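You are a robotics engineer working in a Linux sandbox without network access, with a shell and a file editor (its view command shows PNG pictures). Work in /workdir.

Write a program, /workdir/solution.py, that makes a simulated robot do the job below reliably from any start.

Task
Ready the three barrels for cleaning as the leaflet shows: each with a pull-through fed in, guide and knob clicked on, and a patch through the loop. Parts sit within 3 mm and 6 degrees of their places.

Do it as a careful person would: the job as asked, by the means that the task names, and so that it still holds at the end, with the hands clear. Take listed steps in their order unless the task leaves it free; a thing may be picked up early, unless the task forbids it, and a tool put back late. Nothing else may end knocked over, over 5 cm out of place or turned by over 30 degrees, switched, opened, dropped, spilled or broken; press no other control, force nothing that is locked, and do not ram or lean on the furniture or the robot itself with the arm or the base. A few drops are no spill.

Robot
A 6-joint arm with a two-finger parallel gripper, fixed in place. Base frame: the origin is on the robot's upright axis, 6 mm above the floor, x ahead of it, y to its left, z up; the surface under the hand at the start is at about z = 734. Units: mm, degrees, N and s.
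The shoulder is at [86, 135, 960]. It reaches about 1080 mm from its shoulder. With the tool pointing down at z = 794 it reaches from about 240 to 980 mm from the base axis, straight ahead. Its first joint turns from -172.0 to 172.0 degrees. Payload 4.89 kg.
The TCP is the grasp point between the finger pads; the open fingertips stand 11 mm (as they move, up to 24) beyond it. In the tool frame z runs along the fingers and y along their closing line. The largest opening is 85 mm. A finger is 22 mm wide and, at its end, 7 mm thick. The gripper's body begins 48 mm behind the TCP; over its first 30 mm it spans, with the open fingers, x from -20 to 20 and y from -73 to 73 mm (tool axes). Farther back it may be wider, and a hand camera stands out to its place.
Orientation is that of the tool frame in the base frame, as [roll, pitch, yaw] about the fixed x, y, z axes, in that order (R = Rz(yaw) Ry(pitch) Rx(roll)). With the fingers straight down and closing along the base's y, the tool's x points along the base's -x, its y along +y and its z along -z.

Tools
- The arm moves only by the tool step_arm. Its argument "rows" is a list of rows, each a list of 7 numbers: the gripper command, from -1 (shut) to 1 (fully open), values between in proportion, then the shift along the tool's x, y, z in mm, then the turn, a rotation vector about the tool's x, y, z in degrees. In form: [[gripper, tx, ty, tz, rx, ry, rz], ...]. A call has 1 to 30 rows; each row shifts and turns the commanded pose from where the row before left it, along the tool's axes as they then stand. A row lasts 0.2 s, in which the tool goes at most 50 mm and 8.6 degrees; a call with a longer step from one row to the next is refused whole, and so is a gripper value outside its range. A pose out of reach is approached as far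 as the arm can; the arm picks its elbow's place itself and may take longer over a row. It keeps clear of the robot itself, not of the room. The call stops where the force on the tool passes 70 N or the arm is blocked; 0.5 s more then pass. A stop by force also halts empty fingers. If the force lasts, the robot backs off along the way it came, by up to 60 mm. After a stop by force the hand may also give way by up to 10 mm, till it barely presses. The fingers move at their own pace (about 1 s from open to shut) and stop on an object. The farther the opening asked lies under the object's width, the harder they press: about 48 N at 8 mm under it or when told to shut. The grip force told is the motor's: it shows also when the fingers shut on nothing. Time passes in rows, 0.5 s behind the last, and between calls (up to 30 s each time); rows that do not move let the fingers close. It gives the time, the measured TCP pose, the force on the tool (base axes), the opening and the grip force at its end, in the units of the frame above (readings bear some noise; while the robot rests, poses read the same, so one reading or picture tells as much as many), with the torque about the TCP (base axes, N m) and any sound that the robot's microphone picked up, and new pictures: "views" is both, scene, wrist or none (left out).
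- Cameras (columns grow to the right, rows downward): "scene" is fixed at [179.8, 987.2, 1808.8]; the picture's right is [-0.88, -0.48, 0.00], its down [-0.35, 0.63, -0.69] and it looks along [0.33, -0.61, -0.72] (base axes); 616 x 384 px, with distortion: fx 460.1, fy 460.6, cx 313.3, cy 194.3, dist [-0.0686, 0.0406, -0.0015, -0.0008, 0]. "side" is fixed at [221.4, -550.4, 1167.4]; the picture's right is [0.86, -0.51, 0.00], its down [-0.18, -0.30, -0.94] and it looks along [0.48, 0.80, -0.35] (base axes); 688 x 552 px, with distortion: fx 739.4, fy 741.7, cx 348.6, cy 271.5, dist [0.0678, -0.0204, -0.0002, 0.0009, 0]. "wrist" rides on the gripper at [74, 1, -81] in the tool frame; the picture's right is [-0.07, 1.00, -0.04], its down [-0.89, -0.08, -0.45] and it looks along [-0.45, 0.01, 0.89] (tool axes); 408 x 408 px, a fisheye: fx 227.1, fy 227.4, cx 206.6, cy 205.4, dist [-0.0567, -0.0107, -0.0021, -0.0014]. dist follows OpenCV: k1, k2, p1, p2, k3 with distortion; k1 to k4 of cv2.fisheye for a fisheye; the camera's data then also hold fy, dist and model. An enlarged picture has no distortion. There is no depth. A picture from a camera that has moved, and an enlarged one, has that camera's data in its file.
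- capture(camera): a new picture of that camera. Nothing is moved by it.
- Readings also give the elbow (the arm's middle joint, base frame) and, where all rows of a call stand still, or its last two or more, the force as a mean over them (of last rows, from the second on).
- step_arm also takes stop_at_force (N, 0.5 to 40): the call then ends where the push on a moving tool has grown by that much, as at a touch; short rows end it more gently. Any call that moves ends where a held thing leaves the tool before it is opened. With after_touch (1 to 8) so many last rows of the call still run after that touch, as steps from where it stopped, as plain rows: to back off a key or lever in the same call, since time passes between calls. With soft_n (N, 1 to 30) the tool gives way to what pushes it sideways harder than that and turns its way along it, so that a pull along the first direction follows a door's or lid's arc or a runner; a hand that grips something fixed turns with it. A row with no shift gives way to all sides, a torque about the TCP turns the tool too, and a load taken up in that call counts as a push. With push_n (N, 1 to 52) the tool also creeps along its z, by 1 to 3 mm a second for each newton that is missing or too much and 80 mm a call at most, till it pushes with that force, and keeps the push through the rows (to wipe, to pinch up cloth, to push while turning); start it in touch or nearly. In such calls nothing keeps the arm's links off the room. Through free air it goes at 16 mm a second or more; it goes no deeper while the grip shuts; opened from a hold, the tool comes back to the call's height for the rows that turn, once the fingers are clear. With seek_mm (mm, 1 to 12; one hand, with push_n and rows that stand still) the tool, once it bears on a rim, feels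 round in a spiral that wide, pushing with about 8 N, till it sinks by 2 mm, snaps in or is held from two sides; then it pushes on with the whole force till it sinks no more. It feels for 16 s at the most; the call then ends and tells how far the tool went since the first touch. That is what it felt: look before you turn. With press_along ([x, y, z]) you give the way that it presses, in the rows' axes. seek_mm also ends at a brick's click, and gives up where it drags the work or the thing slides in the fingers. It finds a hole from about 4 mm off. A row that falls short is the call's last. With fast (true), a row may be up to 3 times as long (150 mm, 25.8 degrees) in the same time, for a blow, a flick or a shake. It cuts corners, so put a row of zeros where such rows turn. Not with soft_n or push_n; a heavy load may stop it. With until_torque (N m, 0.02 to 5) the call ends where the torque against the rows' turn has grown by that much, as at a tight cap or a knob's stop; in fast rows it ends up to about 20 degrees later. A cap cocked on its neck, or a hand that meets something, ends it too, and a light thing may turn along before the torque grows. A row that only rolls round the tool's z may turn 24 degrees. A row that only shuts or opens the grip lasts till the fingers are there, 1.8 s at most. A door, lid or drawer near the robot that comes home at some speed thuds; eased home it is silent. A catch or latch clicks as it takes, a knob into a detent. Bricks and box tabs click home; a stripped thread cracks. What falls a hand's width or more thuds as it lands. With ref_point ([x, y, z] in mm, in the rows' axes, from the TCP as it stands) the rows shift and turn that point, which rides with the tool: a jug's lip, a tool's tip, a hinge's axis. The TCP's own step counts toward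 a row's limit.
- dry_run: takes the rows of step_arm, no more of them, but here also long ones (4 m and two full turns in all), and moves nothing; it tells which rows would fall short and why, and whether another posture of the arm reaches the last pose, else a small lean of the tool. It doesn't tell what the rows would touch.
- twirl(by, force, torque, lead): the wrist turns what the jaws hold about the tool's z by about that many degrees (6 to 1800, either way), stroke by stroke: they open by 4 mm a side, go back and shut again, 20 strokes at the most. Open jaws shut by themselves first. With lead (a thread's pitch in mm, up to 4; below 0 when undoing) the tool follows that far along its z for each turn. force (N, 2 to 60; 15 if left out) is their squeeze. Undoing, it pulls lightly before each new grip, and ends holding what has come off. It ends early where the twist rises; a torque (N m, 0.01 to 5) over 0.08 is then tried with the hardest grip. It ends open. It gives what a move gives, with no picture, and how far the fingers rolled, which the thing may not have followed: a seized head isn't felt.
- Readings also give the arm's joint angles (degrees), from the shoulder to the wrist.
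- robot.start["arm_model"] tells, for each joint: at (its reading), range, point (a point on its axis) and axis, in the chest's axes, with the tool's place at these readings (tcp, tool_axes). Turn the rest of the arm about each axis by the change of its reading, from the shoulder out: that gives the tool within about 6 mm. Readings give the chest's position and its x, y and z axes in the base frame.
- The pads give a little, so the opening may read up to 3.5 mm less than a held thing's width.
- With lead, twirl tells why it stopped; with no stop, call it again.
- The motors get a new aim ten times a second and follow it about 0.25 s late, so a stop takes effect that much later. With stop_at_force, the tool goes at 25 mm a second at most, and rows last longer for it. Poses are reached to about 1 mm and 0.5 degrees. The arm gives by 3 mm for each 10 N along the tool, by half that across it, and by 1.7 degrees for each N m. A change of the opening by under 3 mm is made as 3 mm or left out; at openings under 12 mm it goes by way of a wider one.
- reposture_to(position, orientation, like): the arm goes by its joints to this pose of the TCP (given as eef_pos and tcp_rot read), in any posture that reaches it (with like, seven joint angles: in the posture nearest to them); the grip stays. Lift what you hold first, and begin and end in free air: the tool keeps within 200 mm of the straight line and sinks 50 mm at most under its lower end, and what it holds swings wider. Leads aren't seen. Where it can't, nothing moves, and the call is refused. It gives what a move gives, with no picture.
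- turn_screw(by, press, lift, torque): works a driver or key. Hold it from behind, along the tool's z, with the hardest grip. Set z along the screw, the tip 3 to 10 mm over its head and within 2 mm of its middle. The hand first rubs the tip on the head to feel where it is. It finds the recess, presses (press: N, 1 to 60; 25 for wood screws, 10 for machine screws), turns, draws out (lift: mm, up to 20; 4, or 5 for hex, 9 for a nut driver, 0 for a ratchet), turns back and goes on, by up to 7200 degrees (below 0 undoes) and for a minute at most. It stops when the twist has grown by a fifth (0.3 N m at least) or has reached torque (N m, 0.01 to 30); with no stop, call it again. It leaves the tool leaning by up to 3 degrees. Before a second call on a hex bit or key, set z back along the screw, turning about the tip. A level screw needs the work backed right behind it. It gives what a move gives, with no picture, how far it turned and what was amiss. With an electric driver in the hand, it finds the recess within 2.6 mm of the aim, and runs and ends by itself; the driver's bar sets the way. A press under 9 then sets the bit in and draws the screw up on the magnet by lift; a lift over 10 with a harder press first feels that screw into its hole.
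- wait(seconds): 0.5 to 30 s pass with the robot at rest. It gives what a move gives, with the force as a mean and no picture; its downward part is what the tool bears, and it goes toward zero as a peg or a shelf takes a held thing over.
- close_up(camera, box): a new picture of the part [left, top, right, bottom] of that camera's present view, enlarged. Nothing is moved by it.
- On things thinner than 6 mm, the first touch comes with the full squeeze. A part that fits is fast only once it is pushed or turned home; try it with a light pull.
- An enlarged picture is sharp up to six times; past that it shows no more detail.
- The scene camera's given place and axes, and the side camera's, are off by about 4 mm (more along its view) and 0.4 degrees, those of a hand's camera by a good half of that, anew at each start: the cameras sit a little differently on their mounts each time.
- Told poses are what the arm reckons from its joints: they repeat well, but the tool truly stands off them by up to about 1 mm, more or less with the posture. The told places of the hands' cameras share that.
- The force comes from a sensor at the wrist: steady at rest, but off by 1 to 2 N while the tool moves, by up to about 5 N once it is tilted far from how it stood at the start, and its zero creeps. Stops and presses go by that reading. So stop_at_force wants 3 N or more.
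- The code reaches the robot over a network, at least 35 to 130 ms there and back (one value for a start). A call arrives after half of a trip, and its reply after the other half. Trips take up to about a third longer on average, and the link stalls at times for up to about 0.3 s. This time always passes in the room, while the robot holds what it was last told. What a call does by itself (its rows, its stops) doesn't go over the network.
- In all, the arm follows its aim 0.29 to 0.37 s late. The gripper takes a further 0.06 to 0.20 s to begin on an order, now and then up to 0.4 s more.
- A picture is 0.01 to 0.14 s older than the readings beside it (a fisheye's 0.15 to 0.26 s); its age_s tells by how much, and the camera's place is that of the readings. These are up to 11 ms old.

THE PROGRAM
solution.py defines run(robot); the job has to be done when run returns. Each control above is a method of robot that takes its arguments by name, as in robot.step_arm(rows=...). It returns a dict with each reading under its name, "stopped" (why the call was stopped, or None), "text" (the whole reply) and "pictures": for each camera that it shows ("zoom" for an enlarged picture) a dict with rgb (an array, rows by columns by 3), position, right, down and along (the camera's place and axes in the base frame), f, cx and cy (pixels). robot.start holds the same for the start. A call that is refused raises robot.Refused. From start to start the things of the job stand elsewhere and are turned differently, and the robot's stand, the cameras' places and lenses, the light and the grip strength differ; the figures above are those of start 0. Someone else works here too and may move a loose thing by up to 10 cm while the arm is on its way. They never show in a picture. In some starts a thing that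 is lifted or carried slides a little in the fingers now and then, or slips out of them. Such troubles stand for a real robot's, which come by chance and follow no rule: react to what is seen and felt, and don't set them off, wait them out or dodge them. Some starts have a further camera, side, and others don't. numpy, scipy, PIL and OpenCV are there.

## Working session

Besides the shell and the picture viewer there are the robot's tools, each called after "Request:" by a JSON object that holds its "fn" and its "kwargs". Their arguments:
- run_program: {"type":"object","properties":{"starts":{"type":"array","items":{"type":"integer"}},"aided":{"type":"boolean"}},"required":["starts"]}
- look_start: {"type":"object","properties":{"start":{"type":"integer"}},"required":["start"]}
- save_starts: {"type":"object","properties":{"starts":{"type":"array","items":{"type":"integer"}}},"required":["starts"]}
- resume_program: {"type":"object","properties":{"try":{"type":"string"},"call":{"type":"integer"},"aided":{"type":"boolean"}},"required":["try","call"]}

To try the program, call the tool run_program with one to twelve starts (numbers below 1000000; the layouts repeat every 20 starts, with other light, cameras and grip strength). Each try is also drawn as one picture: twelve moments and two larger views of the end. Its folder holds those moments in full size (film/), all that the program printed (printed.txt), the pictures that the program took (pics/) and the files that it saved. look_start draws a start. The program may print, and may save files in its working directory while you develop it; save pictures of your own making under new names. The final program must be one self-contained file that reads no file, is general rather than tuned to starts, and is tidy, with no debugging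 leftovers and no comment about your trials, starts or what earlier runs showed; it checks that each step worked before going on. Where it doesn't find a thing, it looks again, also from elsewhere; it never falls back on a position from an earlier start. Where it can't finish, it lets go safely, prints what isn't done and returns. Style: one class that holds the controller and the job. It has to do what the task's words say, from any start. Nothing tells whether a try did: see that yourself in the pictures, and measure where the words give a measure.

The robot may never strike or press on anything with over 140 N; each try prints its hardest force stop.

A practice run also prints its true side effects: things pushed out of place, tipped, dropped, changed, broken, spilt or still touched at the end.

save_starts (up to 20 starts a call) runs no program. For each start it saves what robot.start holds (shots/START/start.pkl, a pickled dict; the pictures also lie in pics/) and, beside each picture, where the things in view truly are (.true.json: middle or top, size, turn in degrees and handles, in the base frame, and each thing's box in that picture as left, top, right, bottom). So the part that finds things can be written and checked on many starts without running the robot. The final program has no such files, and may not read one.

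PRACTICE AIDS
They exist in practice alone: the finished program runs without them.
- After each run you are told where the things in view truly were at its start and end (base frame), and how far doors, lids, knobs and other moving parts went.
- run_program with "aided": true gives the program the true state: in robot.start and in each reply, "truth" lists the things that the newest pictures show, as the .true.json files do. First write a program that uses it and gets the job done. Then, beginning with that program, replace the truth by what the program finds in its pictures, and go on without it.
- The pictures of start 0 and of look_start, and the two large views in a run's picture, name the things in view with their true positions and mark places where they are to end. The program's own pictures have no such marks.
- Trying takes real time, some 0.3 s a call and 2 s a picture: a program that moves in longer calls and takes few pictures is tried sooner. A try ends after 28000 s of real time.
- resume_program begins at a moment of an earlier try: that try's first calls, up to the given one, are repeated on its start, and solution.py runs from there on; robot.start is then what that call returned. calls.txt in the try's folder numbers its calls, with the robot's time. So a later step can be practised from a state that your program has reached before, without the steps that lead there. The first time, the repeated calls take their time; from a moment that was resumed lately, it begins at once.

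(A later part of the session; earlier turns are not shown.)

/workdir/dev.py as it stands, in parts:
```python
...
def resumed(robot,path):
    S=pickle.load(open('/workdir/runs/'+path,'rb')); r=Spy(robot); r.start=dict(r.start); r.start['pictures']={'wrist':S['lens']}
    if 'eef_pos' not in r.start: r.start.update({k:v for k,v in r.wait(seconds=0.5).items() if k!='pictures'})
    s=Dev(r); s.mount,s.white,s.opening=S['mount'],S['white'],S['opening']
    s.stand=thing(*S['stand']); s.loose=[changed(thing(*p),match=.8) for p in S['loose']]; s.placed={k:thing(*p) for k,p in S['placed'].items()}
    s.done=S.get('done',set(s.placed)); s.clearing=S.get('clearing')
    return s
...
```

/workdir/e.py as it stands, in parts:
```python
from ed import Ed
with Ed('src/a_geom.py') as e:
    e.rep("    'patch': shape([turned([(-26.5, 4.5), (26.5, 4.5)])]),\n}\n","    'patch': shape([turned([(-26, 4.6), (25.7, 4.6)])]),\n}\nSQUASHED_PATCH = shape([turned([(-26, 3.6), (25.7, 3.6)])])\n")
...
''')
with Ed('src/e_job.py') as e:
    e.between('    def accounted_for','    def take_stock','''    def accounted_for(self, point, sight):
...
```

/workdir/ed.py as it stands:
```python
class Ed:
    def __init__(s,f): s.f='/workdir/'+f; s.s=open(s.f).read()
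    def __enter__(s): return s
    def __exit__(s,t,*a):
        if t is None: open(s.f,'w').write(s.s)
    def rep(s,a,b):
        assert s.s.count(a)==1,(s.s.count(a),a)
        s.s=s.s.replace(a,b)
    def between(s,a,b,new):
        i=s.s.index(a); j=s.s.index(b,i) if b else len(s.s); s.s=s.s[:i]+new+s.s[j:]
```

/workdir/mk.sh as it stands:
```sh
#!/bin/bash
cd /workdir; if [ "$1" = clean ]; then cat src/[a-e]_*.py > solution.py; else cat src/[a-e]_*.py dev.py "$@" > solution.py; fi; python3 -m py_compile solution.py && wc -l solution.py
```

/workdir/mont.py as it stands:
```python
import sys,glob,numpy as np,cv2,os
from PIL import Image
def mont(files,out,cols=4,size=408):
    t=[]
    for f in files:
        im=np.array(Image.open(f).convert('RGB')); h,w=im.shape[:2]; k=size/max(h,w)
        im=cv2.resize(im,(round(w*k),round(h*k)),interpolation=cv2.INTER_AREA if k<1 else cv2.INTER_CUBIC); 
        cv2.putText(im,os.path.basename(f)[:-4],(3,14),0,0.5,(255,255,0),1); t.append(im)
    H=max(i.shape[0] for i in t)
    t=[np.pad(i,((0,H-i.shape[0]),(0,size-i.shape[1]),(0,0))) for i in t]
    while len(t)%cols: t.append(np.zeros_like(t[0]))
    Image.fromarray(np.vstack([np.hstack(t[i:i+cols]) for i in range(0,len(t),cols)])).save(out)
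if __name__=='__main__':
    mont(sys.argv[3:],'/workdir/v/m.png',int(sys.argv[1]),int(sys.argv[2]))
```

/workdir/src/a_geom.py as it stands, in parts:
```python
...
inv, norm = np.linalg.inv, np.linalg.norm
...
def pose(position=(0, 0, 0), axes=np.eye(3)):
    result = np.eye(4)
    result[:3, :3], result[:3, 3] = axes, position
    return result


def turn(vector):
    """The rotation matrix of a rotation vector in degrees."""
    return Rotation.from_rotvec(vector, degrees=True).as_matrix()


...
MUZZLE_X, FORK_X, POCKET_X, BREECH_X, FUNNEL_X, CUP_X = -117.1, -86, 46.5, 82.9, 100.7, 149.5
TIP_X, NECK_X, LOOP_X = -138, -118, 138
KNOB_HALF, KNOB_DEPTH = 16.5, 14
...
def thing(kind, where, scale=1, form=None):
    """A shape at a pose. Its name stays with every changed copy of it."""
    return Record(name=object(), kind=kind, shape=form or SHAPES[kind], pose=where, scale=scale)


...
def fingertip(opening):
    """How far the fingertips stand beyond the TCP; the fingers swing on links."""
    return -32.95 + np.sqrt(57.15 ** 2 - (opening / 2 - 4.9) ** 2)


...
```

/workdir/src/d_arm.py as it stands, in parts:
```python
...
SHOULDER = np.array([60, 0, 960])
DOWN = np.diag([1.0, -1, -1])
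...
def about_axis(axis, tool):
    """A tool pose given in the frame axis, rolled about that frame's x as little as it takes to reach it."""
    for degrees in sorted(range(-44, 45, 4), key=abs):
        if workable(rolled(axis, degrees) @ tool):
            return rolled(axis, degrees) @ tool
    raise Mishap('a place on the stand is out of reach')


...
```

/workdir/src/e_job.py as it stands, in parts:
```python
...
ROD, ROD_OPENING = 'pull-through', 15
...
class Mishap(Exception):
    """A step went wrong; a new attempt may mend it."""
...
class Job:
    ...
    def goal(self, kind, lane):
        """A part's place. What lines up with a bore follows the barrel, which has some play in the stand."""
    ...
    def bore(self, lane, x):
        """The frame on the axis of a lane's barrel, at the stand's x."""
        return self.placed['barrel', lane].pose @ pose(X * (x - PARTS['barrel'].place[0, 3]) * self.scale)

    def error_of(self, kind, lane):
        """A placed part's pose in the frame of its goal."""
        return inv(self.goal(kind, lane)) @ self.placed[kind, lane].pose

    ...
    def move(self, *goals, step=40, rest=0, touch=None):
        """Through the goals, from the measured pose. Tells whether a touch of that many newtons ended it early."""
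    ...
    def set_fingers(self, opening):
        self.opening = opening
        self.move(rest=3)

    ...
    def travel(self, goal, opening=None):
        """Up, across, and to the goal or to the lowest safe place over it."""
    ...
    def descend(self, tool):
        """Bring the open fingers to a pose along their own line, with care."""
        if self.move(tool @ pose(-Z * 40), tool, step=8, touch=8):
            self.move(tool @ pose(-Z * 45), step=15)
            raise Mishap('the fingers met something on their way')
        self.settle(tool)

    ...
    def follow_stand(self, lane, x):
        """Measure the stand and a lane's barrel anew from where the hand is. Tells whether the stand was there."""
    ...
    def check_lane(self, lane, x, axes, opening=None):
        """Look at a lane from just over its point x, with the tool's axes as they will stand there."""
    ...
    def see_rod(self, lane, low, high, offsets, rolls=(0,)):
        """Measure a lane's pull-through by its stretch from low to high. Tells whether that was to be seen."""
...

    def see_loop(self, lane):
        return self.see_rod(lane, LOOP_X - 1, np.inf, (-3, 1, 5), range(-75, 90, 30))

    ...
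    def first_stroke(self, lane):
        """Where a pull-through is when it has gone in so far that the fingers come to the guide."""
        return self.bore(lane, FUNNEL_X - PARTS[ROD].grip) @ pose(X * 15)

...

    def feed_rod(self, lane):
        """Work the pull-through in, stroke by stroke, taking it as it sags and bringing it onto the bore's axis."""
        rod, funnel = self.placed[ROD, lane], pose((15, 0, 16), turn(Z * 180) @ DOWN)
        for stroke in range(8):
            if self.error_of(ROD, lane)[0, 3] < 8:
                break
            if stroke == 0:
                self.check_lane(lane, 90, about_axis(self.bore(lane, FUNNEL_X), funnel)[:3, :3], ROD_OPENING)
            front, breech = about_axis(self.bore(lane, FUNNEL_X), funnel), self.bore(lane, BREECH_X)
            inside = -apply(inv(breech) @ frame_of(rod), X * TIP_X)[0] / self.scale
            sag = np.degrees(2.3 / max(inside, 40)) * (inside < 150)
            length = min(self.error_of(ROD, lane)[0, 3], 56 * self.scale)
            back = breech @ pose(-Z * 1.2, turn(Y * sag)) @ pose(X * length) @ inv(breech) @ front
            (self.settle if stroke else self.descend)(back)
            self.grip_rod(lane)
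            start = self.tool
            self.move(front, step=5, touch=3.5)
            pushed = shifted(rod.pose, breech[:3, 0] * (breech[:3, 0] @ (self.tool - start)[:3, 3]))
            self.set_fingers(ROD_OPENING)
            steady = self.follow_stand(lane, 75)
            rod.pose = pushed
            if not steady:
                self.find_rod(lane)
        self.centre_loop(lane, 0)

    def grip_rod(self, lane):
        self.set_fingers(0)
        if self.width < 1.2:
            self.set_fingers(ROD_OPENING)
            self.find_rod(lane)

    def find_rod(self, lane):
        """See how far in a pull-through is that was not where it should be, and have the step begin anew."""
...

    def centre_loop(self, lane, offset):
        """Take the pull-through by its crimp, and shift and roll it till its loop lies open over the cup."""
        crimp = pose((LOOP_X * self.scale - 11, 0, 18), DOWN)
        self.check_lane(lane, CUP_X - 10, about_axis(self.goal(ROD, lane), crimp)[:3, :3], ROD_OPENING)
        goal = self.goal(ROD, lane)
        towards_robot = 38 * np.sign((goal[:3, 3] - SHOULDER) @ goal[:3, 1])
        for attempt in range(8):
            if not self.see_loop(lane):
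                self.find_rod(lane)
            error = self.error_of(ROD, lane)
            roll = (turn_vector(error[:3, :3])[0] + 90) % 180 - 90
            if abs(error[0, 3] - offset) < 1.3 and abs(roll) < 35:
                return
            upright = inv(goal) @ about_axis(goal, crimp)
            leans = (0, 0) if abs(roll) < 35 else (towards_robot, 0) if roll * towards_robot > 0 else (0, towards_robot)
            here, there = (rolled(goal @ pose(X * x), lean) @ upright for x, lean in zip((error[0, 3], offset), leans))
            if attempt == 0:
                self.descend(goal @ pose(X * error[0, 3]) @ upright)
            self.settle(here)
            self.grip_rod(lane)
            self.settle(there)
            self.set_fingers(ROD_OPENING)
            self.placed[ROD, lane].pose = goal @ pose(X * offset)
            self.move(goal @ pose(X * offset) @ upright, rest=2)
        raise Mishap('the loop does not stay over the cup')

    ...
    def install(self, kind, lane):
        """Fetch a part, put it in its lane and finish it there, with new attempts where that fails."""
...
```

View /workdir/start0/pics/000_side.png

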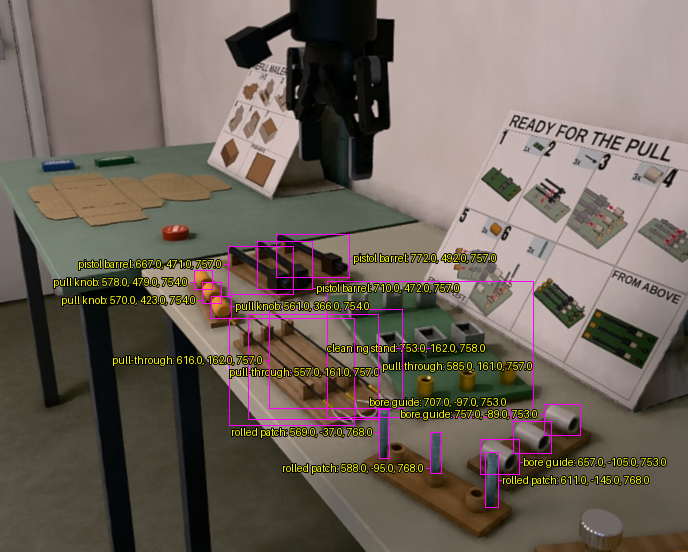

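```bash
cd /workdir/runs && ls 035_start41 | head -20; awk '$1>=335 && $1<=470' 035_start41/log.txt | cut -c1-170 | head -90
```

```text
calls.txt
d001_cal.pkl
d001_cal.png
d002_ins.pkl
d002_ins.png
d003_held.pkl
d003_held.png
d004_lane.pkl
d004_lane.png
d005_held.pkl
d005_held.png
d006_held.pkl
d006_held.png
d007_held.pkl
d007_held.png
d008_ins.pkl
d008_ins.png
d009_ins.pkl
d009_ins.png
d010_held.pkl
338  500  held 0.88  w 2.3 [ 0.1  0.  -0. ] [ 0.  0. -0.] err [-0.1 -0.5 -1.5] d061_held
342  505  lane True 0.72 0.71 0.31 0.80 [-0.4 -0.   0. ] [0.  0.  0.1] barrel [-0.4 -0.4] d062_lane
344  507  held 0.87  w 2.3 [-0.1 -0.2  0.3] [0.  0.7 0.2] err [ 0.7 -1.1 -1.8] d063_held
346  510  held 0.89  w 2.3 [-0.1 -0.3 -0.2] [0.  0.2 0.2] err [-0.4 -0.8 -1.8] d064_held
350  517  lane True 0.75 0.75 0.75 0.76 [0.1 0.2 0. ] [ 0.  0. -0.] barrel [-0.5 -0.2] d065_lane
355  523  lane True 0.72 0.72 0.30 0.81 [ 0.1 -0.3  0. ] [ 0.   0.  -0.1] barrel [-0.3 -0.2] d066_lane
361  535    STOP stopped in row 3: the force on the tool changed by as much a of 11 [0.1, 0.1, 0.3]
363  537  lane True 0.62 0.62 0.39 0.64 [-2.5 -0.1  0. ] [ 0.  0. -0.] barrel [-0.4  0. ] d067_lane
368  544    STOP stopped in row 3: the force on the tool changed by as much a of 11 [0.5, 0.6, 0.3]
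370  546  lane True 0.61 0.60 0.33 0.69 [-4.9  0.2  0. ] [ 0.  0. -0.] barrel [-0.4 -0.1] d068_lane
373  550    STOP stopped in row 3: the force on the tool changed by as much a of 11 [0.1, 0.3, -0.2]
375  552  lane True 0.61 0.61 0.61 0.66 [-0.6 -0.   0. ] [0. 0. 0.] barrel [-0.2 -0.1] d069_lane
380  560    STOP stopped in row 3: the force on the tool changed by as much a of 11 [0.9, -0.1, 0.0]
382  562  lane True 0.61 0.60 0.34 0.63 [-2.1  0.3  0. ] [ 0.  0. -0.] barrel [-0.3 -0.2] d070_lane
385  567    STOP stopped in row 3: the force on the tool changed by as much a of 11 [0.3, 0.1, -0.4]
387  568  lane True 0.63 0.63 0.36 0.72 [-3.5 -0.2  0. ] [ 0.  0. -0.] barrel [-0.4 -0.1] d071_lane
392  576    STOP stopped in row 3: the force on the tool changed by as much a of 11 [0.0, 0.5, -0.3]
394  577  lane True 0.63 0.63 0.36 0.67 [-3.5 -0.   0. ] [ 0.  0. -0.] barrel [-0.6 -0.2] d072_lane
399  585    STOP stopped in row 3: the force on the tool changed by as much a of 11 [0.4, 0.6, -0.2]
401  587  lane True 0.62 0.62 0.35 0.66 [-3.6  0.   0. ] [ 0.   0.  -0.1] barrel [ 0.  -0.2] d073_lane
406  594    STOP stopped in row 3: the force on the tool changed by as much a of 11 [0.5, -0.1, 0.2]
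408  596  lane True 0.62 0.62 0.35 0.67 [-2.6  0.1  0. ] [0.  0.  0.1] barrel [-0.5 -0.2] d074_lane
411  604  lane True 0.67 0.22 0.37 0.00 [0.6 0.4 0. ] [0. 0. 0.] barrel [-0.5 -0.2] d075_lane
412  604  loop False 0.00 [155.5   0.3   0.8] roll -20 err [1.8 0.8 3.3]  d076_rod
414  606  lane True 0.73 0.28 0.44 0.82 [0.1 0.1 0. ] [0. 0. 0.] barrel [-0.6 -0.5] d077_lane
418  613 MISHAP the pull-through was not where it should be
420  620  lane True 0.75 0.75 0.37 0.82 [-0.1 -0.3  0. ] [ 0.  0. -0.] barrel [-0.5 -0.4] d078_lane
424  630    STOP stopped in row 3: the force on the tool changed by as much a of 11 [1.1, 0.0, -0.2]
426  631  lane True 0.62 0.62 0.36 0.67 [-3.6 -0.1  0. ] [ 0.   0.  -0.1] barrel [-0.5  0.1] d079_lane
431  638    STOP stopped in row 3: the force on the tool changed by as much a of 11 [0.4, 0.1, 0.1]
433  640  lane True 0.61 0.61 0.35 0.65 [-3.3 -0.   0. ] [0. 0. 0.] barrel [-0.5 -0.1] d080_lane
436  645    STOP stopped in row 3: the force on the tool changed by as much a of 11 [0.9, 0.0, -0.6]
438  647  lane True 0.62 0.62 0.37 0.68 [-2.9 -0.   0. ] [0. 0. 0.] barrel [-0.4  0. ] d081_lane
443  654    STOP stopped in row 3: the force on the tool changed by as much a of 11 [0.8, 0.7, 0.5]
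445  656  lane True 0.60 0.60 0.33 0.71 [-3.6  0.2  0. ] [ 0.  0. -0.] barrel [-0.4  0.1] d082_lane
448  661    STOP stopped in row 3: the force on the tool changed by as much a of 11 [0.4, -0.1, -0.5]
450  663  lane True 0.61 0.62 0.35 0.65 [-2.  -0.1  0. ] [0.  0.  0.1] barrel [-0.3 -0.2] d083_lane
455  670    STOP stopped in row 3: the force on the tool changed by as much a of 11 [0.7, 0.6, -1.2]
457  672  lane True 0.63 0.63 0.38 0.70 [-3.   0.4  0. ] [ 0.  0. -0.] barrel [-0.6 -0.2] d084_lane
462  679    STOP stopped in row 3: the force on the tool changed by as much a of 11 [0.5, 0.9, -0.6]
464  681  lane True 0.63 0.62 0.35 0.66 [-2.8  0.2  0. ] [ 0.   0.  -0.1] barrel [-0.6 -0.2] d085_lane
468  687    STOP stopped in row 3: the force on the tool changed by as much a of 11 [1.0, -0.5, -1.1]
470  689  lane True 0.64 0.63 0.64 0.67 [-1.3 -0.1  0. ] [0. 0. 0.] barrel [-0.6 -0.2] d086_lane
```

```bash
cd /workdir/runs && awk '$1>=345 && $1<=381' 035_start41/moves.txt | cut -c1-150; grep -n calib 035_start41/log.txt | cut -c1-200; awk '$1>=470' 035_start41/log.txt | cut -c1-150 | grep -v STOP | head -60
```

```text
345 [817.0, 43.6, 799.9] [-180.0, 0.6, 90.6] F [0.44, -0.1, 0.28] M [0.0, 0.05, 0.01] w 2.3 8 6
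347 [815.9, 47.8, 799.7] [-180.0, 0.6, 90.6] F [0.6, -0.1, -0.1] M [0.01, 0.07, 0.0] w 2.3 2 
348 [816.6, 48.1, 799.8] [-180.0, 0.6, 90.6] F [1.3, -0.1, -0.3] M [0.03, 0.16, -0.01] w 2.3 2 
349 [816.4, 132.8, 799.2] [-180.0, 0.6, 90.6] F [0.5, -0.2, -0.3] M [0.04, 0.04, -0.02] w 2.3 18 3.5
351 [816.4, 132.6, 799.2] [180.0, 0.6, 90.1] F [0.75, -0.19, 0.03] M [0.03, 0.06, -0.02] w 12.9 3 
352 [816.2, 133.5, 829.5] [179.9, 0.6, 90.1] F [0.9, 0.2, 0.2] M [-0.03, 0.11, -0.03] w 12.9 2 
353 [816.1, 133.1, 841.4] [179.9, 0.6, 90.1] F [0.6, -0.4, -0.3] M [0.05, 0.06, -0.03] w 12.9 1 
354 [816.2, 114.1, 866.5] [-179.5, 0.3, 90.6] F [0.39, -0.2, 0.07] M [0.02, 0.08, -0.02] w 15.8 3 
356 [816.9, 80.0, 793.6] [179.7, -1.3, 90.6] F [0.7, 0.5, 0.1] M [-0.07, 0.09, -0.01] w 15.8 11 8
357 [816.4, 81.0, 793.5] [-179.9, -1.1, 90.6] F [1.1, 0.3, 0.4] M [-0.04, 0.15, 0.0] w 15.8 2 
358 [816.0, 79.5, 793.6] [179.9, -1.8, 90.6] F [0.2, -0.6, 0.1] M [0.08, 0.02, 0.0] w 15.8 2 
359 [816.5, 80.6, 792.7] [-179.9, -1.3, 90.2] F [0.7, -0.3, 0.3] M [0.05, 0.09, -0.01] w 15.8 2 
360 [816.1, 81.1, 792.7] [-179.9, -1.3, 90.3] F [0.6, -0.45, 0.04] M [0.05, 0.1, 0.01] w 2.3 3 
361 [815.8, 83.1, 793.3] [-179.9, -1.1, 90.2] F [0.1, 0.1, 0.3] M [-0.02, 0.01, -0.01] w 2.3 11 3.5
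362 [815.8, 83.0, 793.4] [-179.9, -1.0, 90.2] F [0.3, 0.17, 0.13] M [-0.04, 0.05, -0.01] w 14.9 3 
364 [816.9, 83.3, 793.2] [-179.7, -1.5, 90.7] F [0.1, -0.2, 0.0] M [0.03, 0.01, -0.01] w 14.9 2 
365 [815.6, 83.0, 793.4] [179.6, -1.3, 90.3] F [0.2, 0.1, 0.3] M [-0.01, 0.02, -0.01] w 14.9 2 
366 [816.5, 82.0, 793.4] [-179.9, -1.4, 90.6] F [0.9, 0.0, -0.6] M [0.01, 0.12, -0.01] w 14.9 2 
367 [816.5, 82.0, 793.4] [-179.9, -1.4, 90.6] F [0.83, 0.15, -0.47] M [0.0, 0.11, 0.0] w 2.3 3 
368 [816.1, 85.0, 793.5] [-179.9, -1.4, 90.6] F [0.5, 0.6, 0.3] M [-0.08, 0.07, -0.02] w 2.3 11 3.5
369 [816.2, 84.8, 793.6] [-179.9, -1.4, 90.6] F [0.71, 0.35, 0.02] M [-0.03, 0.09, -0.01] w 14.9 3 
371 [816.4, 88.2, 793.5] [-179.9, -1.4, 90.6] F [0.3, 0.1, -0.3] M [0.0, 0.03, 0.0] w 14.9 2 
372 [816.4, 88.2, 793.5] [-179.9, -1.4, 90.6] F [0.31, 0.02, -0.38] M [0.0, 0.04, -0.01] w 2.3 3 
373 [816.4, 89.9, 793.6] [180.0, -1.3, 90.6] F [0.1, 0.3, -0.2] M [0.0, 0.01, -0.02] w 2.3 11 3.5
374 [816.4, 89.9, 793.6] [179.8, -0.8, 90.6] F [0.47, 0.2, -0.51] M [-0.01, 0.04, -0.01] w 14.9 3 
376 [816.1, 88.4, 792.9] [-179.9, -1.6, 90.5] F [0.7, 0.3, -0.4] M [-0.05, 0.1, -0.01] w 14.9 2 
377 [816.9, 89.0, 793.9] [-179.8, -1.6, 90.5] F [0.5, -0.2, 0.0] M [0.02, 0.06, -0.01] w 14.9 2 
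378 [816.2, 87.9, 792.8] [179.9, -1.1, 90.5] F [0.8, 0.2, -0.1] M [-0.03, 0.11, -0.02] w 14.9 2 
379 [816.2, 87.9, 792.7] [179.9, -1.1, 90.5] F [0.82, 0.18, -0.04] M [-0.05, 0.1, -0.02] w 2.3 3 
380 [816.1, 91.3, 793.3] [179.9, -1.0, 90.6] F [0.9, -0.1, 0.0] M [0.0, 0.08, -0.05] w 2.3 11 3.5
381 [816.0, 91.1, 793.4] [179.9, -0.9, 90.5] F [0.86, -0.13, 0.01] M [0.05, 0.09, -0.02] w 14.9 3 
2: 25   37 calib [815.4 237.2 738.2] [  0.    0.  -89.9] 0.936 ['0.80', '0.95'] [-1.6 -2.5  4.7] [ 0.3 -0.1  0.2] err [ 0.4  0.2 -0.9] d001_cal
470  689  lane True 0.64 0.63 0.64 0.67 [-1.3 -0.1  0. ] [0. 0. 0.] barrel [-0.6 -0.2] d086_lane
473  696  lane True 0.68 0.24 0.48 0.00 [0.3 0.5 0. ] [0.  0.  0.1] barrel [-0.6 -0.2] d087_lane
474  696  loop False 0.00 [160.9  -1.6  -0.2] roll -27 err [-0.5  4.7  3.3]  d088_rod
476  699  lane True 0.72 0.28 0.46 0.77 [-0.1  0.1  0. ] [ 0.  0. -0.] barrel [-0.4 -0.5] d089_lane
480  706 MISHAP the pull-through was not where it should be
482  713  lane True 0.73 0.73 0.73 0.75 [-0.1 -0.   0. ] [0. 0. 0.] barrel [-0.5 -0.4] d090_lane
490  727  lane True 0.60 0.59 0.60 0.63 [-0.1 -0.6  0. ] [ 0.  0. -0.] barrel [0.2 0. ] d091_lane
495  734  lane True 0.74 0.74 0.74 0.77 [0.1 0.5 0. ] [0.  0.  0.1] barrel [-0.4 -0.3] d092_lane
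498  742  lane True 0.67 0.48 0.37 0.00 [0.3 0.1 0. ] [ 0.   0.  -0.1] barrel [-0.4 -0.3] d093_lane
499  742  loop True 0.76 [ 5.5  1.1 -0.9] roll -89 err [-48.1  -6.2  -1.7]  d094_rod
511  762  loop True 0.80 [5.2 0.1 0.3] roll 92 err [-49.   -5.9  -0.5]  d095_rod
521  778  loop True 0.77 [5.2 0.5 1. ] roll 91 err [-48.6  -5.9   0.2]  d096_rod
529  790  loop True 0.78 [ 4.9 -0.   0.1] roll 91 err [-49.2  -5.7  -0.6]  d097_rod
537  802  loop True 0.77 [5.  0.2 0.4] roll 91 err [-49.   -5.8  -0.3]  d098_rod
546  816  loop True 0.78 [ 5.4 -0.2 -0.3] roll 91 err [-49.4  -6.1  -1. ]  d099_rod
556  831  loop True 0.76 [ 5.5 -0.8  1.3] roll -90 err [-49.9  -6.2   0.6]  d100_rod
566  846  loop True 0.77 [5.4 0.3 0.6] roll 91 err [-48.9  -6.1  -0.2]  d101_rod
573  858 MISHAP the loop does not stay over the cup
576  861  lane True 0.68 0.45 0.36 0.00 [ 0.1 -0.3  0. ] [0.  0.  0.1] barrel [-0.4 -0.3] d102_lane
577  861  loop True 0.81 [-2.7  0.2  0.4] roll 90 err [-49.3   1.8  -0.5]  d103_rod
589  881  loop True 0.77 [5.2 0.2 0.4] roll 92 err [-49.2  -6.   -0.3]  d104_rod
595  891  loop True 0.78 [5.1 0.4 0.8] roll 91 err [-49.  -6.   0.]  d105_rod
604  904  loop True 0.74 [ 4.7 -0.1 -0. ] roll 91 err [-49.5  -5.5  -0.8]  d106_rod
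610  914  loop True 0.72 [ 5.5 -0.5  1. ] roll -90 err [-49.9  -6.3   0.2]  d107_rod
619  928  loop True 0.70 [0.7 0.1 0.4] roll 91 err [-49.3  -1.5  -0.4]  d108_rod
626  940  loop True 0.71 [-2.6  0.4  0.7] roll 91 err [-49.1   1.7  -0.2]  d109_rod
635  953  loop True 0.74 [1.7 0.3 0.5] roll 91 err [-49.2  -2.5  -0.2]  d110_rod
642  965 MISHAP the loop does not stay over the cup
645  968  lane True 0.65 0.23 0.39 0.00 [-0.1  0.2  0. ] [0. 0. 0.] barrel [-0.4 -0.3] d111_lane
646  968  loop True 0.81 [-2.5  0.1  0.3] roll 90 err [-49.2   1.8  -0.6]  d112_rod
660  990  loop True 0.74 [1.3 0.3 0.6] roll 91 err [-49.   -2.   -0.2]  d113_rod
670 1005  loop True 0.74 [1.4 0.7 1.2] roll 92 err [-48.6  -2.1   0.4]  d114_rod
678 1018  loop True 0.64 [ 0.5 -0.2 -0.1] roll 91 err [-49.5  -1.2  -0.9]  d115_rod
685 1029  loop True 0.70 [-1.6 -0.1  0.1] roll -89 err [-49.4   0.9  -0.7]  d116_rod
695 1044  loop True 0.74 [1.1 0.  0.2] roll 92 err [-49.3  -1.8  -0.7]  d117_rod
702 1055  loop True 0.73 [0.8 0.1 0.3] roll 91 err [-49.2  -1.5  -0.5]  d118_rod
709 1066  loop True 0.68 [ 1.8 -0.2  0.3] roll -90 err [-49.4  -2.5  -0.4]  d119_rod
717 1079 MISHAP the loop does not stay over the cup
720 1082  lane True 0.70 0.43 0.40 0.00 [-0.  -0.1  0. ] [ 0.  0. -0.] barrel [-0.4 -0.3] d120_lane
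721 1082  loop True 0.81 [-3.3  0.1 -0. ] roll -90 err [-49.3   2.6  -0.9]  d121_rod
732 1100  loop True 0.68 [1.4 0.1 0.3] roll 91 err [-49.2  -2.1  -0.5]  d122_rod
738 1110  loop True 0.70 [-1.  -0.2  0.2] roll -89 err [-49.5   0.3  -0.7]  d123_rod
748 1124  loop True 0.69 [ 5.5 -0.1  0.3] roll -90 err [ 0.6 45.8 -1.5]  d124_rod
758 1139  loop True 0.64 [4.7 0.3 0.6] roll 90 err [-0.  41.6 -1.2]  d125_rod
765 1151  loop True 0.64 [5.7 0.5 0.8] roll 91 err [ 0.2 35.6 -0.9]  d126_rod
774 1164  loop True 0.56 [ 3.3 -0.5  1. ] roll -90 err [ 0.2 33.  -0.8]  d127_rod
780 1174  loop True 0.53 [3.1 0.5 0.7] roll 87 err [ 0.2 30.2 -1.1]  d128_rod
786 1185 MISHAP the loop does not stay over the cup
786 1185 ===== pull-through -52.9
795 1193 inspect pull-through [712.3 220.3 759.8] ['0.86'] by [0.1 0.4 0.7] [-1.3 -0.1 -0.2] err [-0.2 -0.6 -1.1] d129_ins
795 1193  grasp [-32.8   0.   18.1] tilt 1 roll 98 stretch 592 room 10.0  0.0s
805 1207  held 0.89  w 2.3 [ 0.1 -0.  -0. ] [-0.  0.  0.] err [ 0.1 -0.5 -1.6] d130_held
809 1212  lane True 0.75 0.75 0.75 0.73 [-0.4  0.1  0. ] [0.  0.  0.1] barrel [-0.2 -0.3] d131_lane
811 1214  held 0.85  w 2.3 [-0.  -0.1  0.1] [0.  0.9 0.1] err [-0.4 -0.6 -2.2] d132_held
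813 1217  held 0.89  w 2.3 [-0.  -0.2 -0.3] [-0.   0.2  0.1] err [ 0.6 -0.3 -1.4] d133_held
818 1225  lane True 0.60 0.60 0.60 0.75 [-0.2  0.5  0. ] [ 0.   0.  -0.1] barrel [-0.3 -0.3] d134_lane
823 1231  lane True 0.76 0.76 0.76 0.74 [ 0.2 -0.4  0. ] [0. 0. 0.] barrel [-0.3 -0.1] d135_lane
829 1242  lane True 0.69 0.70 0.33 0.72 [-1.9  0.   0. ] [ 0.   0.  -0.2] barrel [-0.6  0.3] d136_lane
836 1251  lane True 0.68 0.68 0.32 0.74 [-3.1  0.5  0. ] [ 0.   0.  -0.2] barrel [-0.7  0.3] d137_lane
841 1258  lane True 0.66 0.66 0.32 0.72 [-3.6  0.2  0. ] [ 0.   0.  -0.3] barrel [-0.7  0.4] d138_lane
```

```bash
cd /workdir/runs/035_start41 && python3 ../../mont.py 2 816 d066_lane.png d067_lane.png d070_lane.png d074_lane.png
```

```text
(no output)
```

View /workdir/v/m.png

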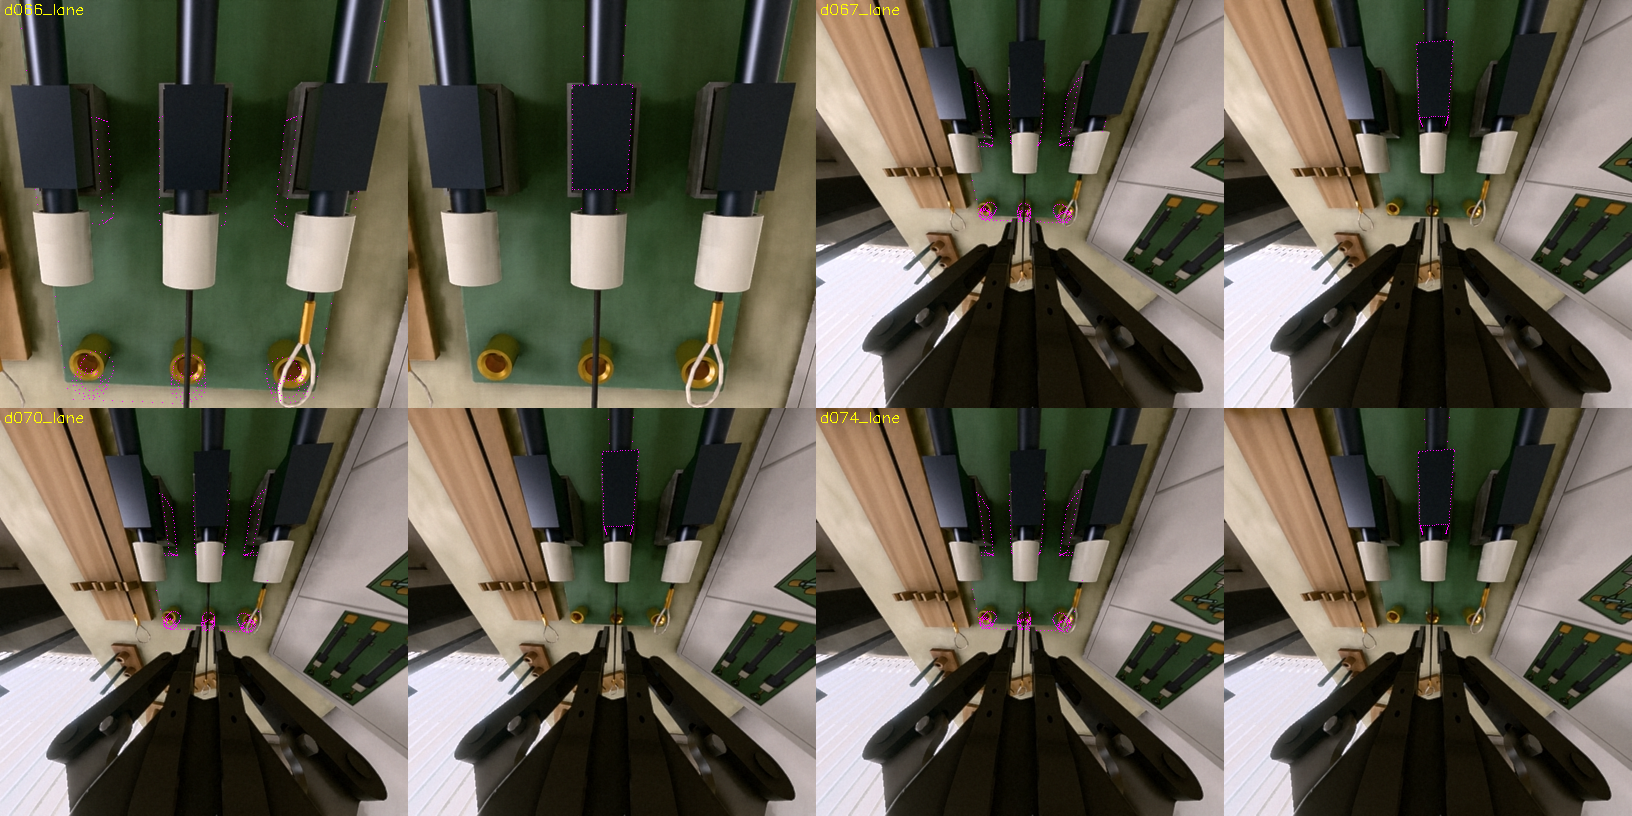

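```bash
cd /workdir/runs/035_start41 && python3 ../../mont.py 4 408 d094_rod.png d095_rod.png d103_rod.png d108_rod.png d117_rod.png d124_rod.png d126_rod.png d128_rod.png; awk '$1>=481 && $1<=522' moves.txt | cut -c1-130
```

```text
481 [817.5, 158.0, 867.1] [179.9, 0.6, 90.2] F [0.57, -0.15, -0.98] M [0.0, 0.08, -0.01] w 14.9 15 
483 [816.0, 129.1, 795.7] [-179.6, 0.4, 90.6] F [0.4, 0.0, -0.2] M [0.0, 0.04, -0.01] w 14.9 12 8
484 [815.8, 129.2, 795.7] [179.7, 0.6, 90.6] F [0.5, 0.0, -0.6] M [-0.01, 0.06, 0.0] w 14.9 2 
485 [817.3, 128.6, 796.9] [-179.6, 0.4, 90.1] F [0.4, -0.3, -1.4] M [0.06, 0.05, -0.01] w 14.9 2 
486 [816.6, 129.6, 795.9] [179.7, 0.7, 90.6] F [0.4, -0.3, -0.7] M [0.05, 0.04, -0.02] w 14.9 2 
487 [816.6, 129.6, 795.9] [179.7, 0.7, 90.7] F [0.34, -0.51, -0.89] M [0.06, 0.03, 0.0] w 2.3 3 
488 [816.1, 144.4, 796.9] [179.8, 0.7, 90.5] F [0.2, 0.6, -0.4] M [-0.01, 0.03, -0.02] w 2.3 10 3.5
489 [816.4, 143.9, 796.8] [179.8, 0.7, 90.5] F [0.15, 0.25, -0.89] M [-0.05, 0.01, -0.02] w 14.9 3 
491 [816.3, 144.0, 796.0] [-179.9, 0.2, 90.5] F [0.4, -0.2, -0.6] M [0.05, 0.05, -0.02] w 14.9 2 
492 [816.3, 143.9, 795.9] [-179.9, 0.2, 90.5] F [0.24, -0.2, -0.47] M [0.04, 0.01, -0.01] w 2.3 3 
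493 [816.8, 177.6, 796.7] [-179.9, 0.2, 90.5] F [0.4, -0.7, 0.0] M [-0.01, 0.04, -0.02] w 2.3 7 3.5
494 [816.7, 177.8, 796.7] [179.9, 0.5, 90.2] F [0.56, -0.03, -0.52] M [-0.02, 0.06, -0.02] w 14.9 3 
496 [816.2, 177.9, 841.4] [179.9, 0.5, 90.2] F [0.7, -0.3, -1.1] M [0.05, 0.07, -0.02] w 14.9 2 
497 [817.5, 201.9, 866.2] [-179.9, -0.4, -89.7] F [0.18, -0.18, -1.04] M [0.02, 0.0, -0.02] w 14.9 25 
500 [816.4, 172.3, 798.6] [179.6, -0.6, -89.2] F [0.1, -0.4, -0.3] M [0.06, 0.0, -0.01] w 14.9 11 8
501 [816.5, 172.2, 798.7] [-179.9, -0.3, -89.7] F [0.1, 0.0, -0.1] M [0.01, 0.0, -0.01] w 14.9 2 
502 [815.6, 173.0, 797.8] [-179.7, -0.8, -89.7] F [0.1, 0.0, -0.1] M [0.02, 0.0, -0.02] w 14.9 2 
503 [817.2, 172.3, 797.7] [-179.9, -0.3, -89.7] F [0.0, 0.4, -0.1] M [-0.04, -0.01, -0.01] w 14.9 2 
504 [816.2, 172.8, 798.2] [179.6, -0.6, -89.7] F [0.9, -0.3, -0.3] M [0.06, 0.11, -0.02] w 14.9 2 
505 [816.2, 172.8, 798.2] [179.6, -0.6, -89.7] F [0.75, -0.27, -0.2] M [0.02, 0.11, -0.02] w 2.3 3 
506 [805.9, 178.2, 794.4] [-141.8, -0.5, -89.6] F [0.8, -1.8, 0.4] M [0.18, -0.01, 0.04] w 2.3 6 
507 [805.1, 178.0, 794.8] [-141.9, -0.5, -89.9] F [1.3, -1.0, 0.4] M [0.15, 0.01, -0.06] w 2.3 2 
508 [805.3, 177.8, 794.7] [-142.2, -0.5, -89.7] F [1.5, -1.4, 2.4] M [0.29, -0.05, -0.11] w 2.3 2 
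509 [805.4, 177.9, 793.5] [-142.2, -0.5, -89.2] F [0.34, -1.34, 0.65] M [0.13, 0.02, 0.03] w 14.9 3 
510 [816.0, 177.9, 798.3] [-179.8, -0.6, -89.8] F [-0.08, -0.1, -1.06] M [0.03, 0.03, -0.02] w 14.9 7 
512 [816.7, 173.2, 797.7] [179.7, -0.4, -89.8] F [0.3, -0.1, -0.8] M [0.03, 0.04, -0.01] w 14.9 2 
513 [816.7, 173.2, 797.8] [179.8, -0.5, -89.8] F [0.3, 0.0, -0.8] M [0.01, 0.04, -0.01] w 14.9 2 
514 [816.3, 172.8, 799.1] [-179.5, -0.7, -89.4] F [0.5, 0.7, -0.4] M [-0.09, 0.06, -0.01] w 14.9 2 
515 [816.3, 172.8, 799.1] [-179.5, -0.7, -89.4] F [0.45, 0.46, -0.48] M [-0.05, 0.06, -0.01] w 2.3 3 
516 [805.5, 177.5, 794.8] [-142.0, -0.4, -89.8] F [1.7, -2.5, 2.6] M [0.15, -0.06, -0.13] w 2.3 6 
517 [805.4, 177.6, 794.8] [-142.0, -0.3, -89.8] F [1.6, -2.2, 2.6] M [0.14, -0.05, -0.14] w 2.3 2 
518 [805.3, 177.8, 794.7] [-141.9, -0.3, -89.8] F [1.3, -3.7, 4.3] M [0.18, -0.07, -0.12] w 2.3 2 
519 [805.3, 177.9, 794.9] [-141.9, -0.4, -89.9] F [0.42, -1.65, 0.27] M [0.2, 0.02, 0.07] w 14.9 3 
520 [816.0, 179.3, 796.0] [179.8, -0.9, -88.9] F [0.0, -0.26, -1.18] M [0.02, 0.03, -0.01] w 14.9 7 
522 [816.4, 172.4, 798.3] [-179.9, -0.3, -89.8] F [0.6, 0.2, -1.2] M [-0.02, 0.07, -0.01] w 14.9 2 
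```

View /workdir/v/m.png

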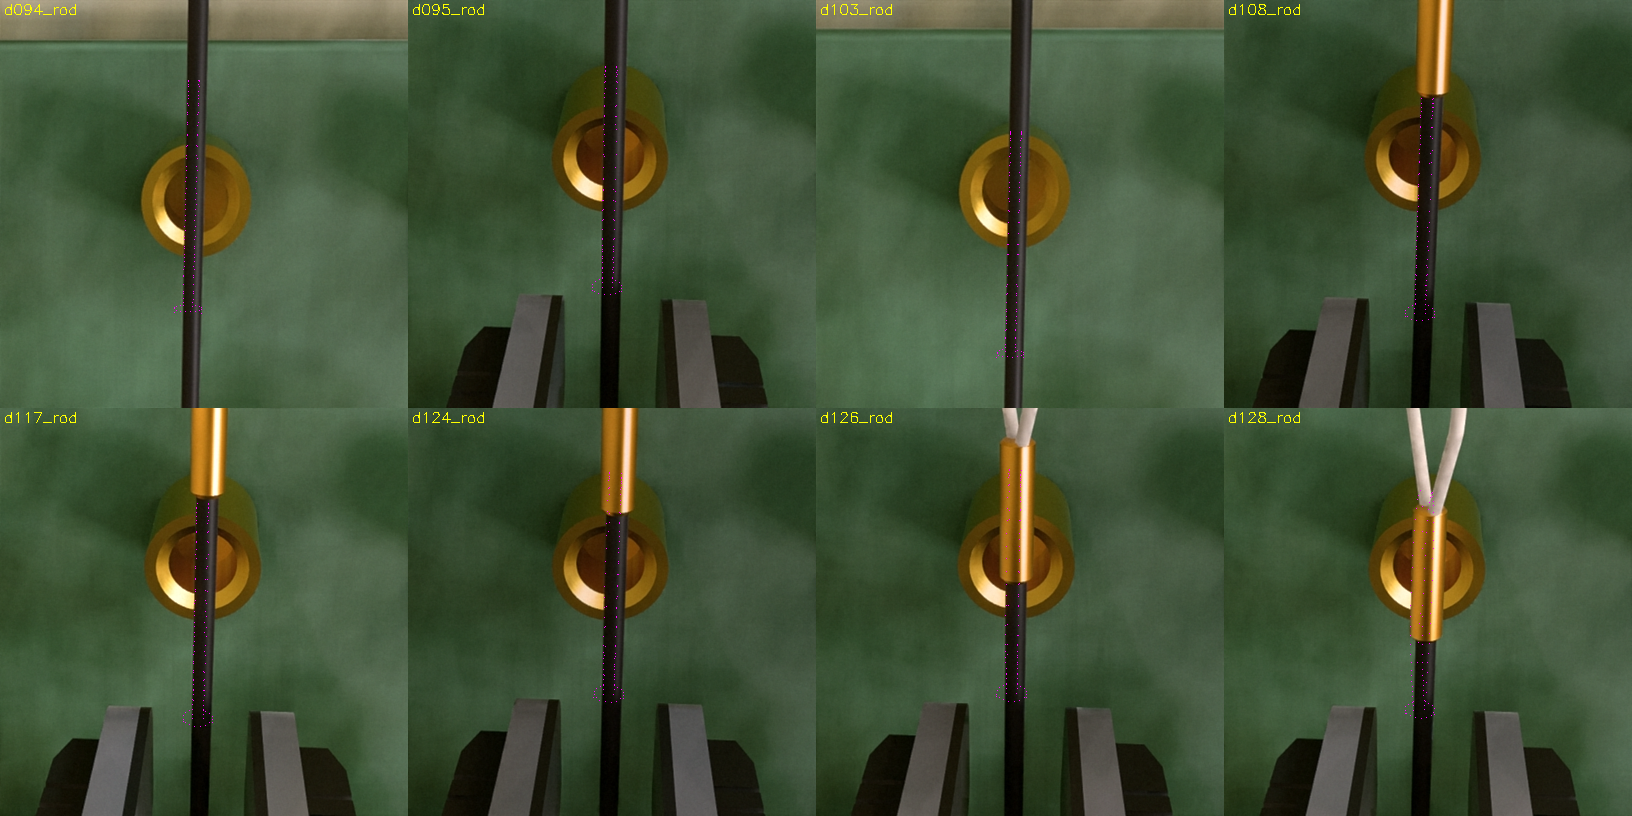

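```bash
cd /workdir && ls runs/035_start41/state*; cat > e1.py <<'EOF'
from ed import Ed
with Ed('src/a_geom.py') as e:
    e.rep("TIP_X, NECK_X, LOOP_X = -138, -118, 138","TIP_X, NECK_X, CRIMP_X, LOOP_X, END_X = -138, -118, 118, 138, 173.2")
with Ed('src/e_job.py') as e:
    e.between("    def feed_rod(self, lane):","    def centre_loop(",'''    def feed_rod(self, lane):
        """Push the pull-through home by the end of its loop. Not being gripped, it cannot bind in the bore."""
        def pusher(along):
            behind = pose((END_X * self.scale + 11 + along, 0, fingertip(0) - 7 - along / 20), turn(Z * 180) @ DOWN)
            return about_axis(self.goal(ROD, lane), behind)

        start = self.error_of(ROD, lane)[0, 3] + 8
        self.check_lane(lane, CUP_X - 20, pusher(0)[:3, :3], 0)
        self.travel(pusher(start))
        self.descend(pusher(start))
        for along in np.linspace(start, 0, int(start / 30) + 2)[1:]:
            before = self.stand.pose
            touched = self.move(pusher(along), step=4, rest=1, touch=3.5)
            seen = self.follow_stand(lane, CUP_X - 40)
            if touched or not seen or norm((self.stand.pose - before)[:3, 3]) > 4:
                self.move(self.tool @ pose((-4, 0, -30)), step=10)
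                raise Mishap('the pull-through sticks in the bore')
            self.placed[ROD, lane].pose = self.goal(ROD, lane) @ pose(X * along)
        self.move(self.tool @ pose(-X * 4), self.tool @ pose((-4, 0, -30)), step=10)
        self.centre_loop(lane, 0)

    def lose_rod(self, lane):
        """Have a pull-through that is not where it should be pushed in anew, from as far out as it can be."""
        self.placed[ROD, lane].pose = self.first_stroke(lane)
        raise Mishap('the loop is not over the cup')

''')
    e.rep('''            if not self.see_loop(lane):
                self.find_rod(lane)
''','''            if not (self.see_loop(lane, (-3, 1, 5)) or self.see_loop(lane, range(-27, 20, 4))):
                self.lose_rod(lane)
''')
    e.rep("            self.grip_rod(lane)\n","            self.set_fingers(0)\n")
    e.rep('''    def see_loop(self, lane):
        return self.see_rod(lane, LOOP_X - 1, np.inf, (-3, 1, 5), range(-75, 90, 30))''','''    def see_loop(self, lane, offsets):
        return self.see_rod(lane, CRIMP_X - 1, END_X + 1, offsets, range(-75, 90, 30))''')
EOF
python3 e1.py; cat > x.py <<'EOF'
def main(robot):
    s=resumed(robot,'035_start41/state319.pkl')
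    s.loose=[p for p in s.loose if not (p.kind==ROD and p is min([q for q in s.loose if q.kind==ROD],key=lambda q:norm(q.pose[:3,3]-SHOULDER)))]
    s.placed[ROD,0]=thing(ROD,s.first_stroke(0),s.scale); s.opening=13
    s.install(ROD,0); s.install(ROD,-52.9)
EOF
grep ==== runs/035_start41/log.txt; ./mk.sh x.py
```

```text
runs/035_start41/state1027.pkl
runs/035_start41/state110.pkl
runs/035_start41/state154.pkl
runs/035_start41/state183.pkl
runs/035_start41/state213.pkl
runs/035_start41/state241.pkl
runs/035_start41/state25.pkl
runs/035_start41/state322.pkl
runs/035_start41/state63.pkl
runs/035_start41/state786.pkl
runs/035_start41/state885.pkl
runs/035_start41/state939.pkl
runs/035_start41/state990.pkl
 25   37 ===== barrel 52.9
 63   94 ===== barrel 0
110  152 ===== barrel -52.9
154  206 ===== guide 52.9
183  259 ===== guide 0
213  312 ===== guide -52.9
241  363 ===== pull-through 52.9
322  480 ===== pull-through 0
786 1185 ===== pull-through -52.9
885 1326 ===== knob 52.9
939 1413 ===== knob -52.9
990 1497 ===== patch 52.9
1027 1552 ===== patch -52.9
1397 solution.py
```

```bash
cd /workdir && sed -i 's/state319/state322/' x.py && ./mk.sh x.py
```

```text
1397 solution.py
```

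Request:
{"fn": "resume_program", "kwargs": {"try": "035_start41", "call": 352, "aided": true}}

```text
start 41: the program ran to its end; ended at 681 s after 109 calls; force stops 0; side effects: none; picture: runs/036_start41/film.png
truly, at the start (base frame, mm): cleaning stand middle [815.0, 237.0, 762.0], turned -90.0 degrees; pistol barrel middle [763.0, 555.0, 761.0], turned -98.0 degrees; pull-through middle [655.0, 202.0, 761.0], turned 2.0 degrees; rolled patch middle [643.0, 11.0, 771.0], turned -120.0 degrees; pistol barrel middle [812.0, 548.0, 761.0], turned -98.0 degrees; pull-through middle [684.0, 203.0, 761.0], turned 2.0 degrees; rolled patch middle [641.0, -27.0, 771.0], turned -168.0 degrees; pistol barrel middle [861.0, 541.0, 761.0], turned -98.0 degrees; pull-through middle [712.0, 204.0, 761.0], turned 2.0 degrees; rolled patch middle [643.0, -67.0, 771.0], turned 56.0 degrees; bore guide middle [734.0, -115.0, 756.0], turned 120.0 degrees; pull knob middle [622.0, 560.0, 757.0], turned 179.0 degrees; bore guide middle [781.0, -88.0, 756.0], turned 120.0 degrees; pull knob middle [621.0, 515.0, 757.0], turned 179.0 degrees; bore guide middle [829.0, -60.0, 756.0], turned 120.0 degrees; pull knob middle [620.0, 433.0, 757.0], turned 179.0 degrees
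truly, at the end (base frame, mm): cleaning stand middle [815.0, 242.0, 762.0], turned -89.0 degrees; pistol barrel middle [864.0, 259.0, 777.0], turned -89.0 degrees; pull-through middle [864.0, 236.0, 780.0], turned 1.0 degrees; rolled patch middle [643.0, 11.0, 771.0], turned -120.0 degrees; pistol barrel middle [815.0, 258.0, 777.0], turned -89.0 degrees; pull-through middle [815.0, 234.0, 780.0], turned 1.0 degrees; rolled patch middle [641.0, -27.0, 771.0], turned -168.0 degrees; pistol barrel middle [765.0, 258.0, 777.0], turned -90.0 degrees; pull-through middle [765.0, 235.0, 780.0], turned 1.0 degrees; rolled patch middle [643.0, -67.0, 771.0], turned 56.0 degrees; bore guide middle [865.0, 162.0, 782.0], turned -128.0 degrees; pull knob middle [622.0, 560.0, 757.0], turned 179.0 degrees; bore guide middle [816.0, 162.0, 782.0], turned -41.0 degrees; pull knob middle [621.0, 515.0, 757.0], turned 179.0 degrees; bore guide middle [766.0, 162.0, 782.0], turned -40.0 degrees; pull knob middle [620.0, 433.0, 757.0], turned 179.0 degrees
9 the pull-through sticks in the bore
20 the pull-through sticks in the bore
84 the pull-through sticks in the bore
calls 109 pics 38 real 125 cpu 12
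```

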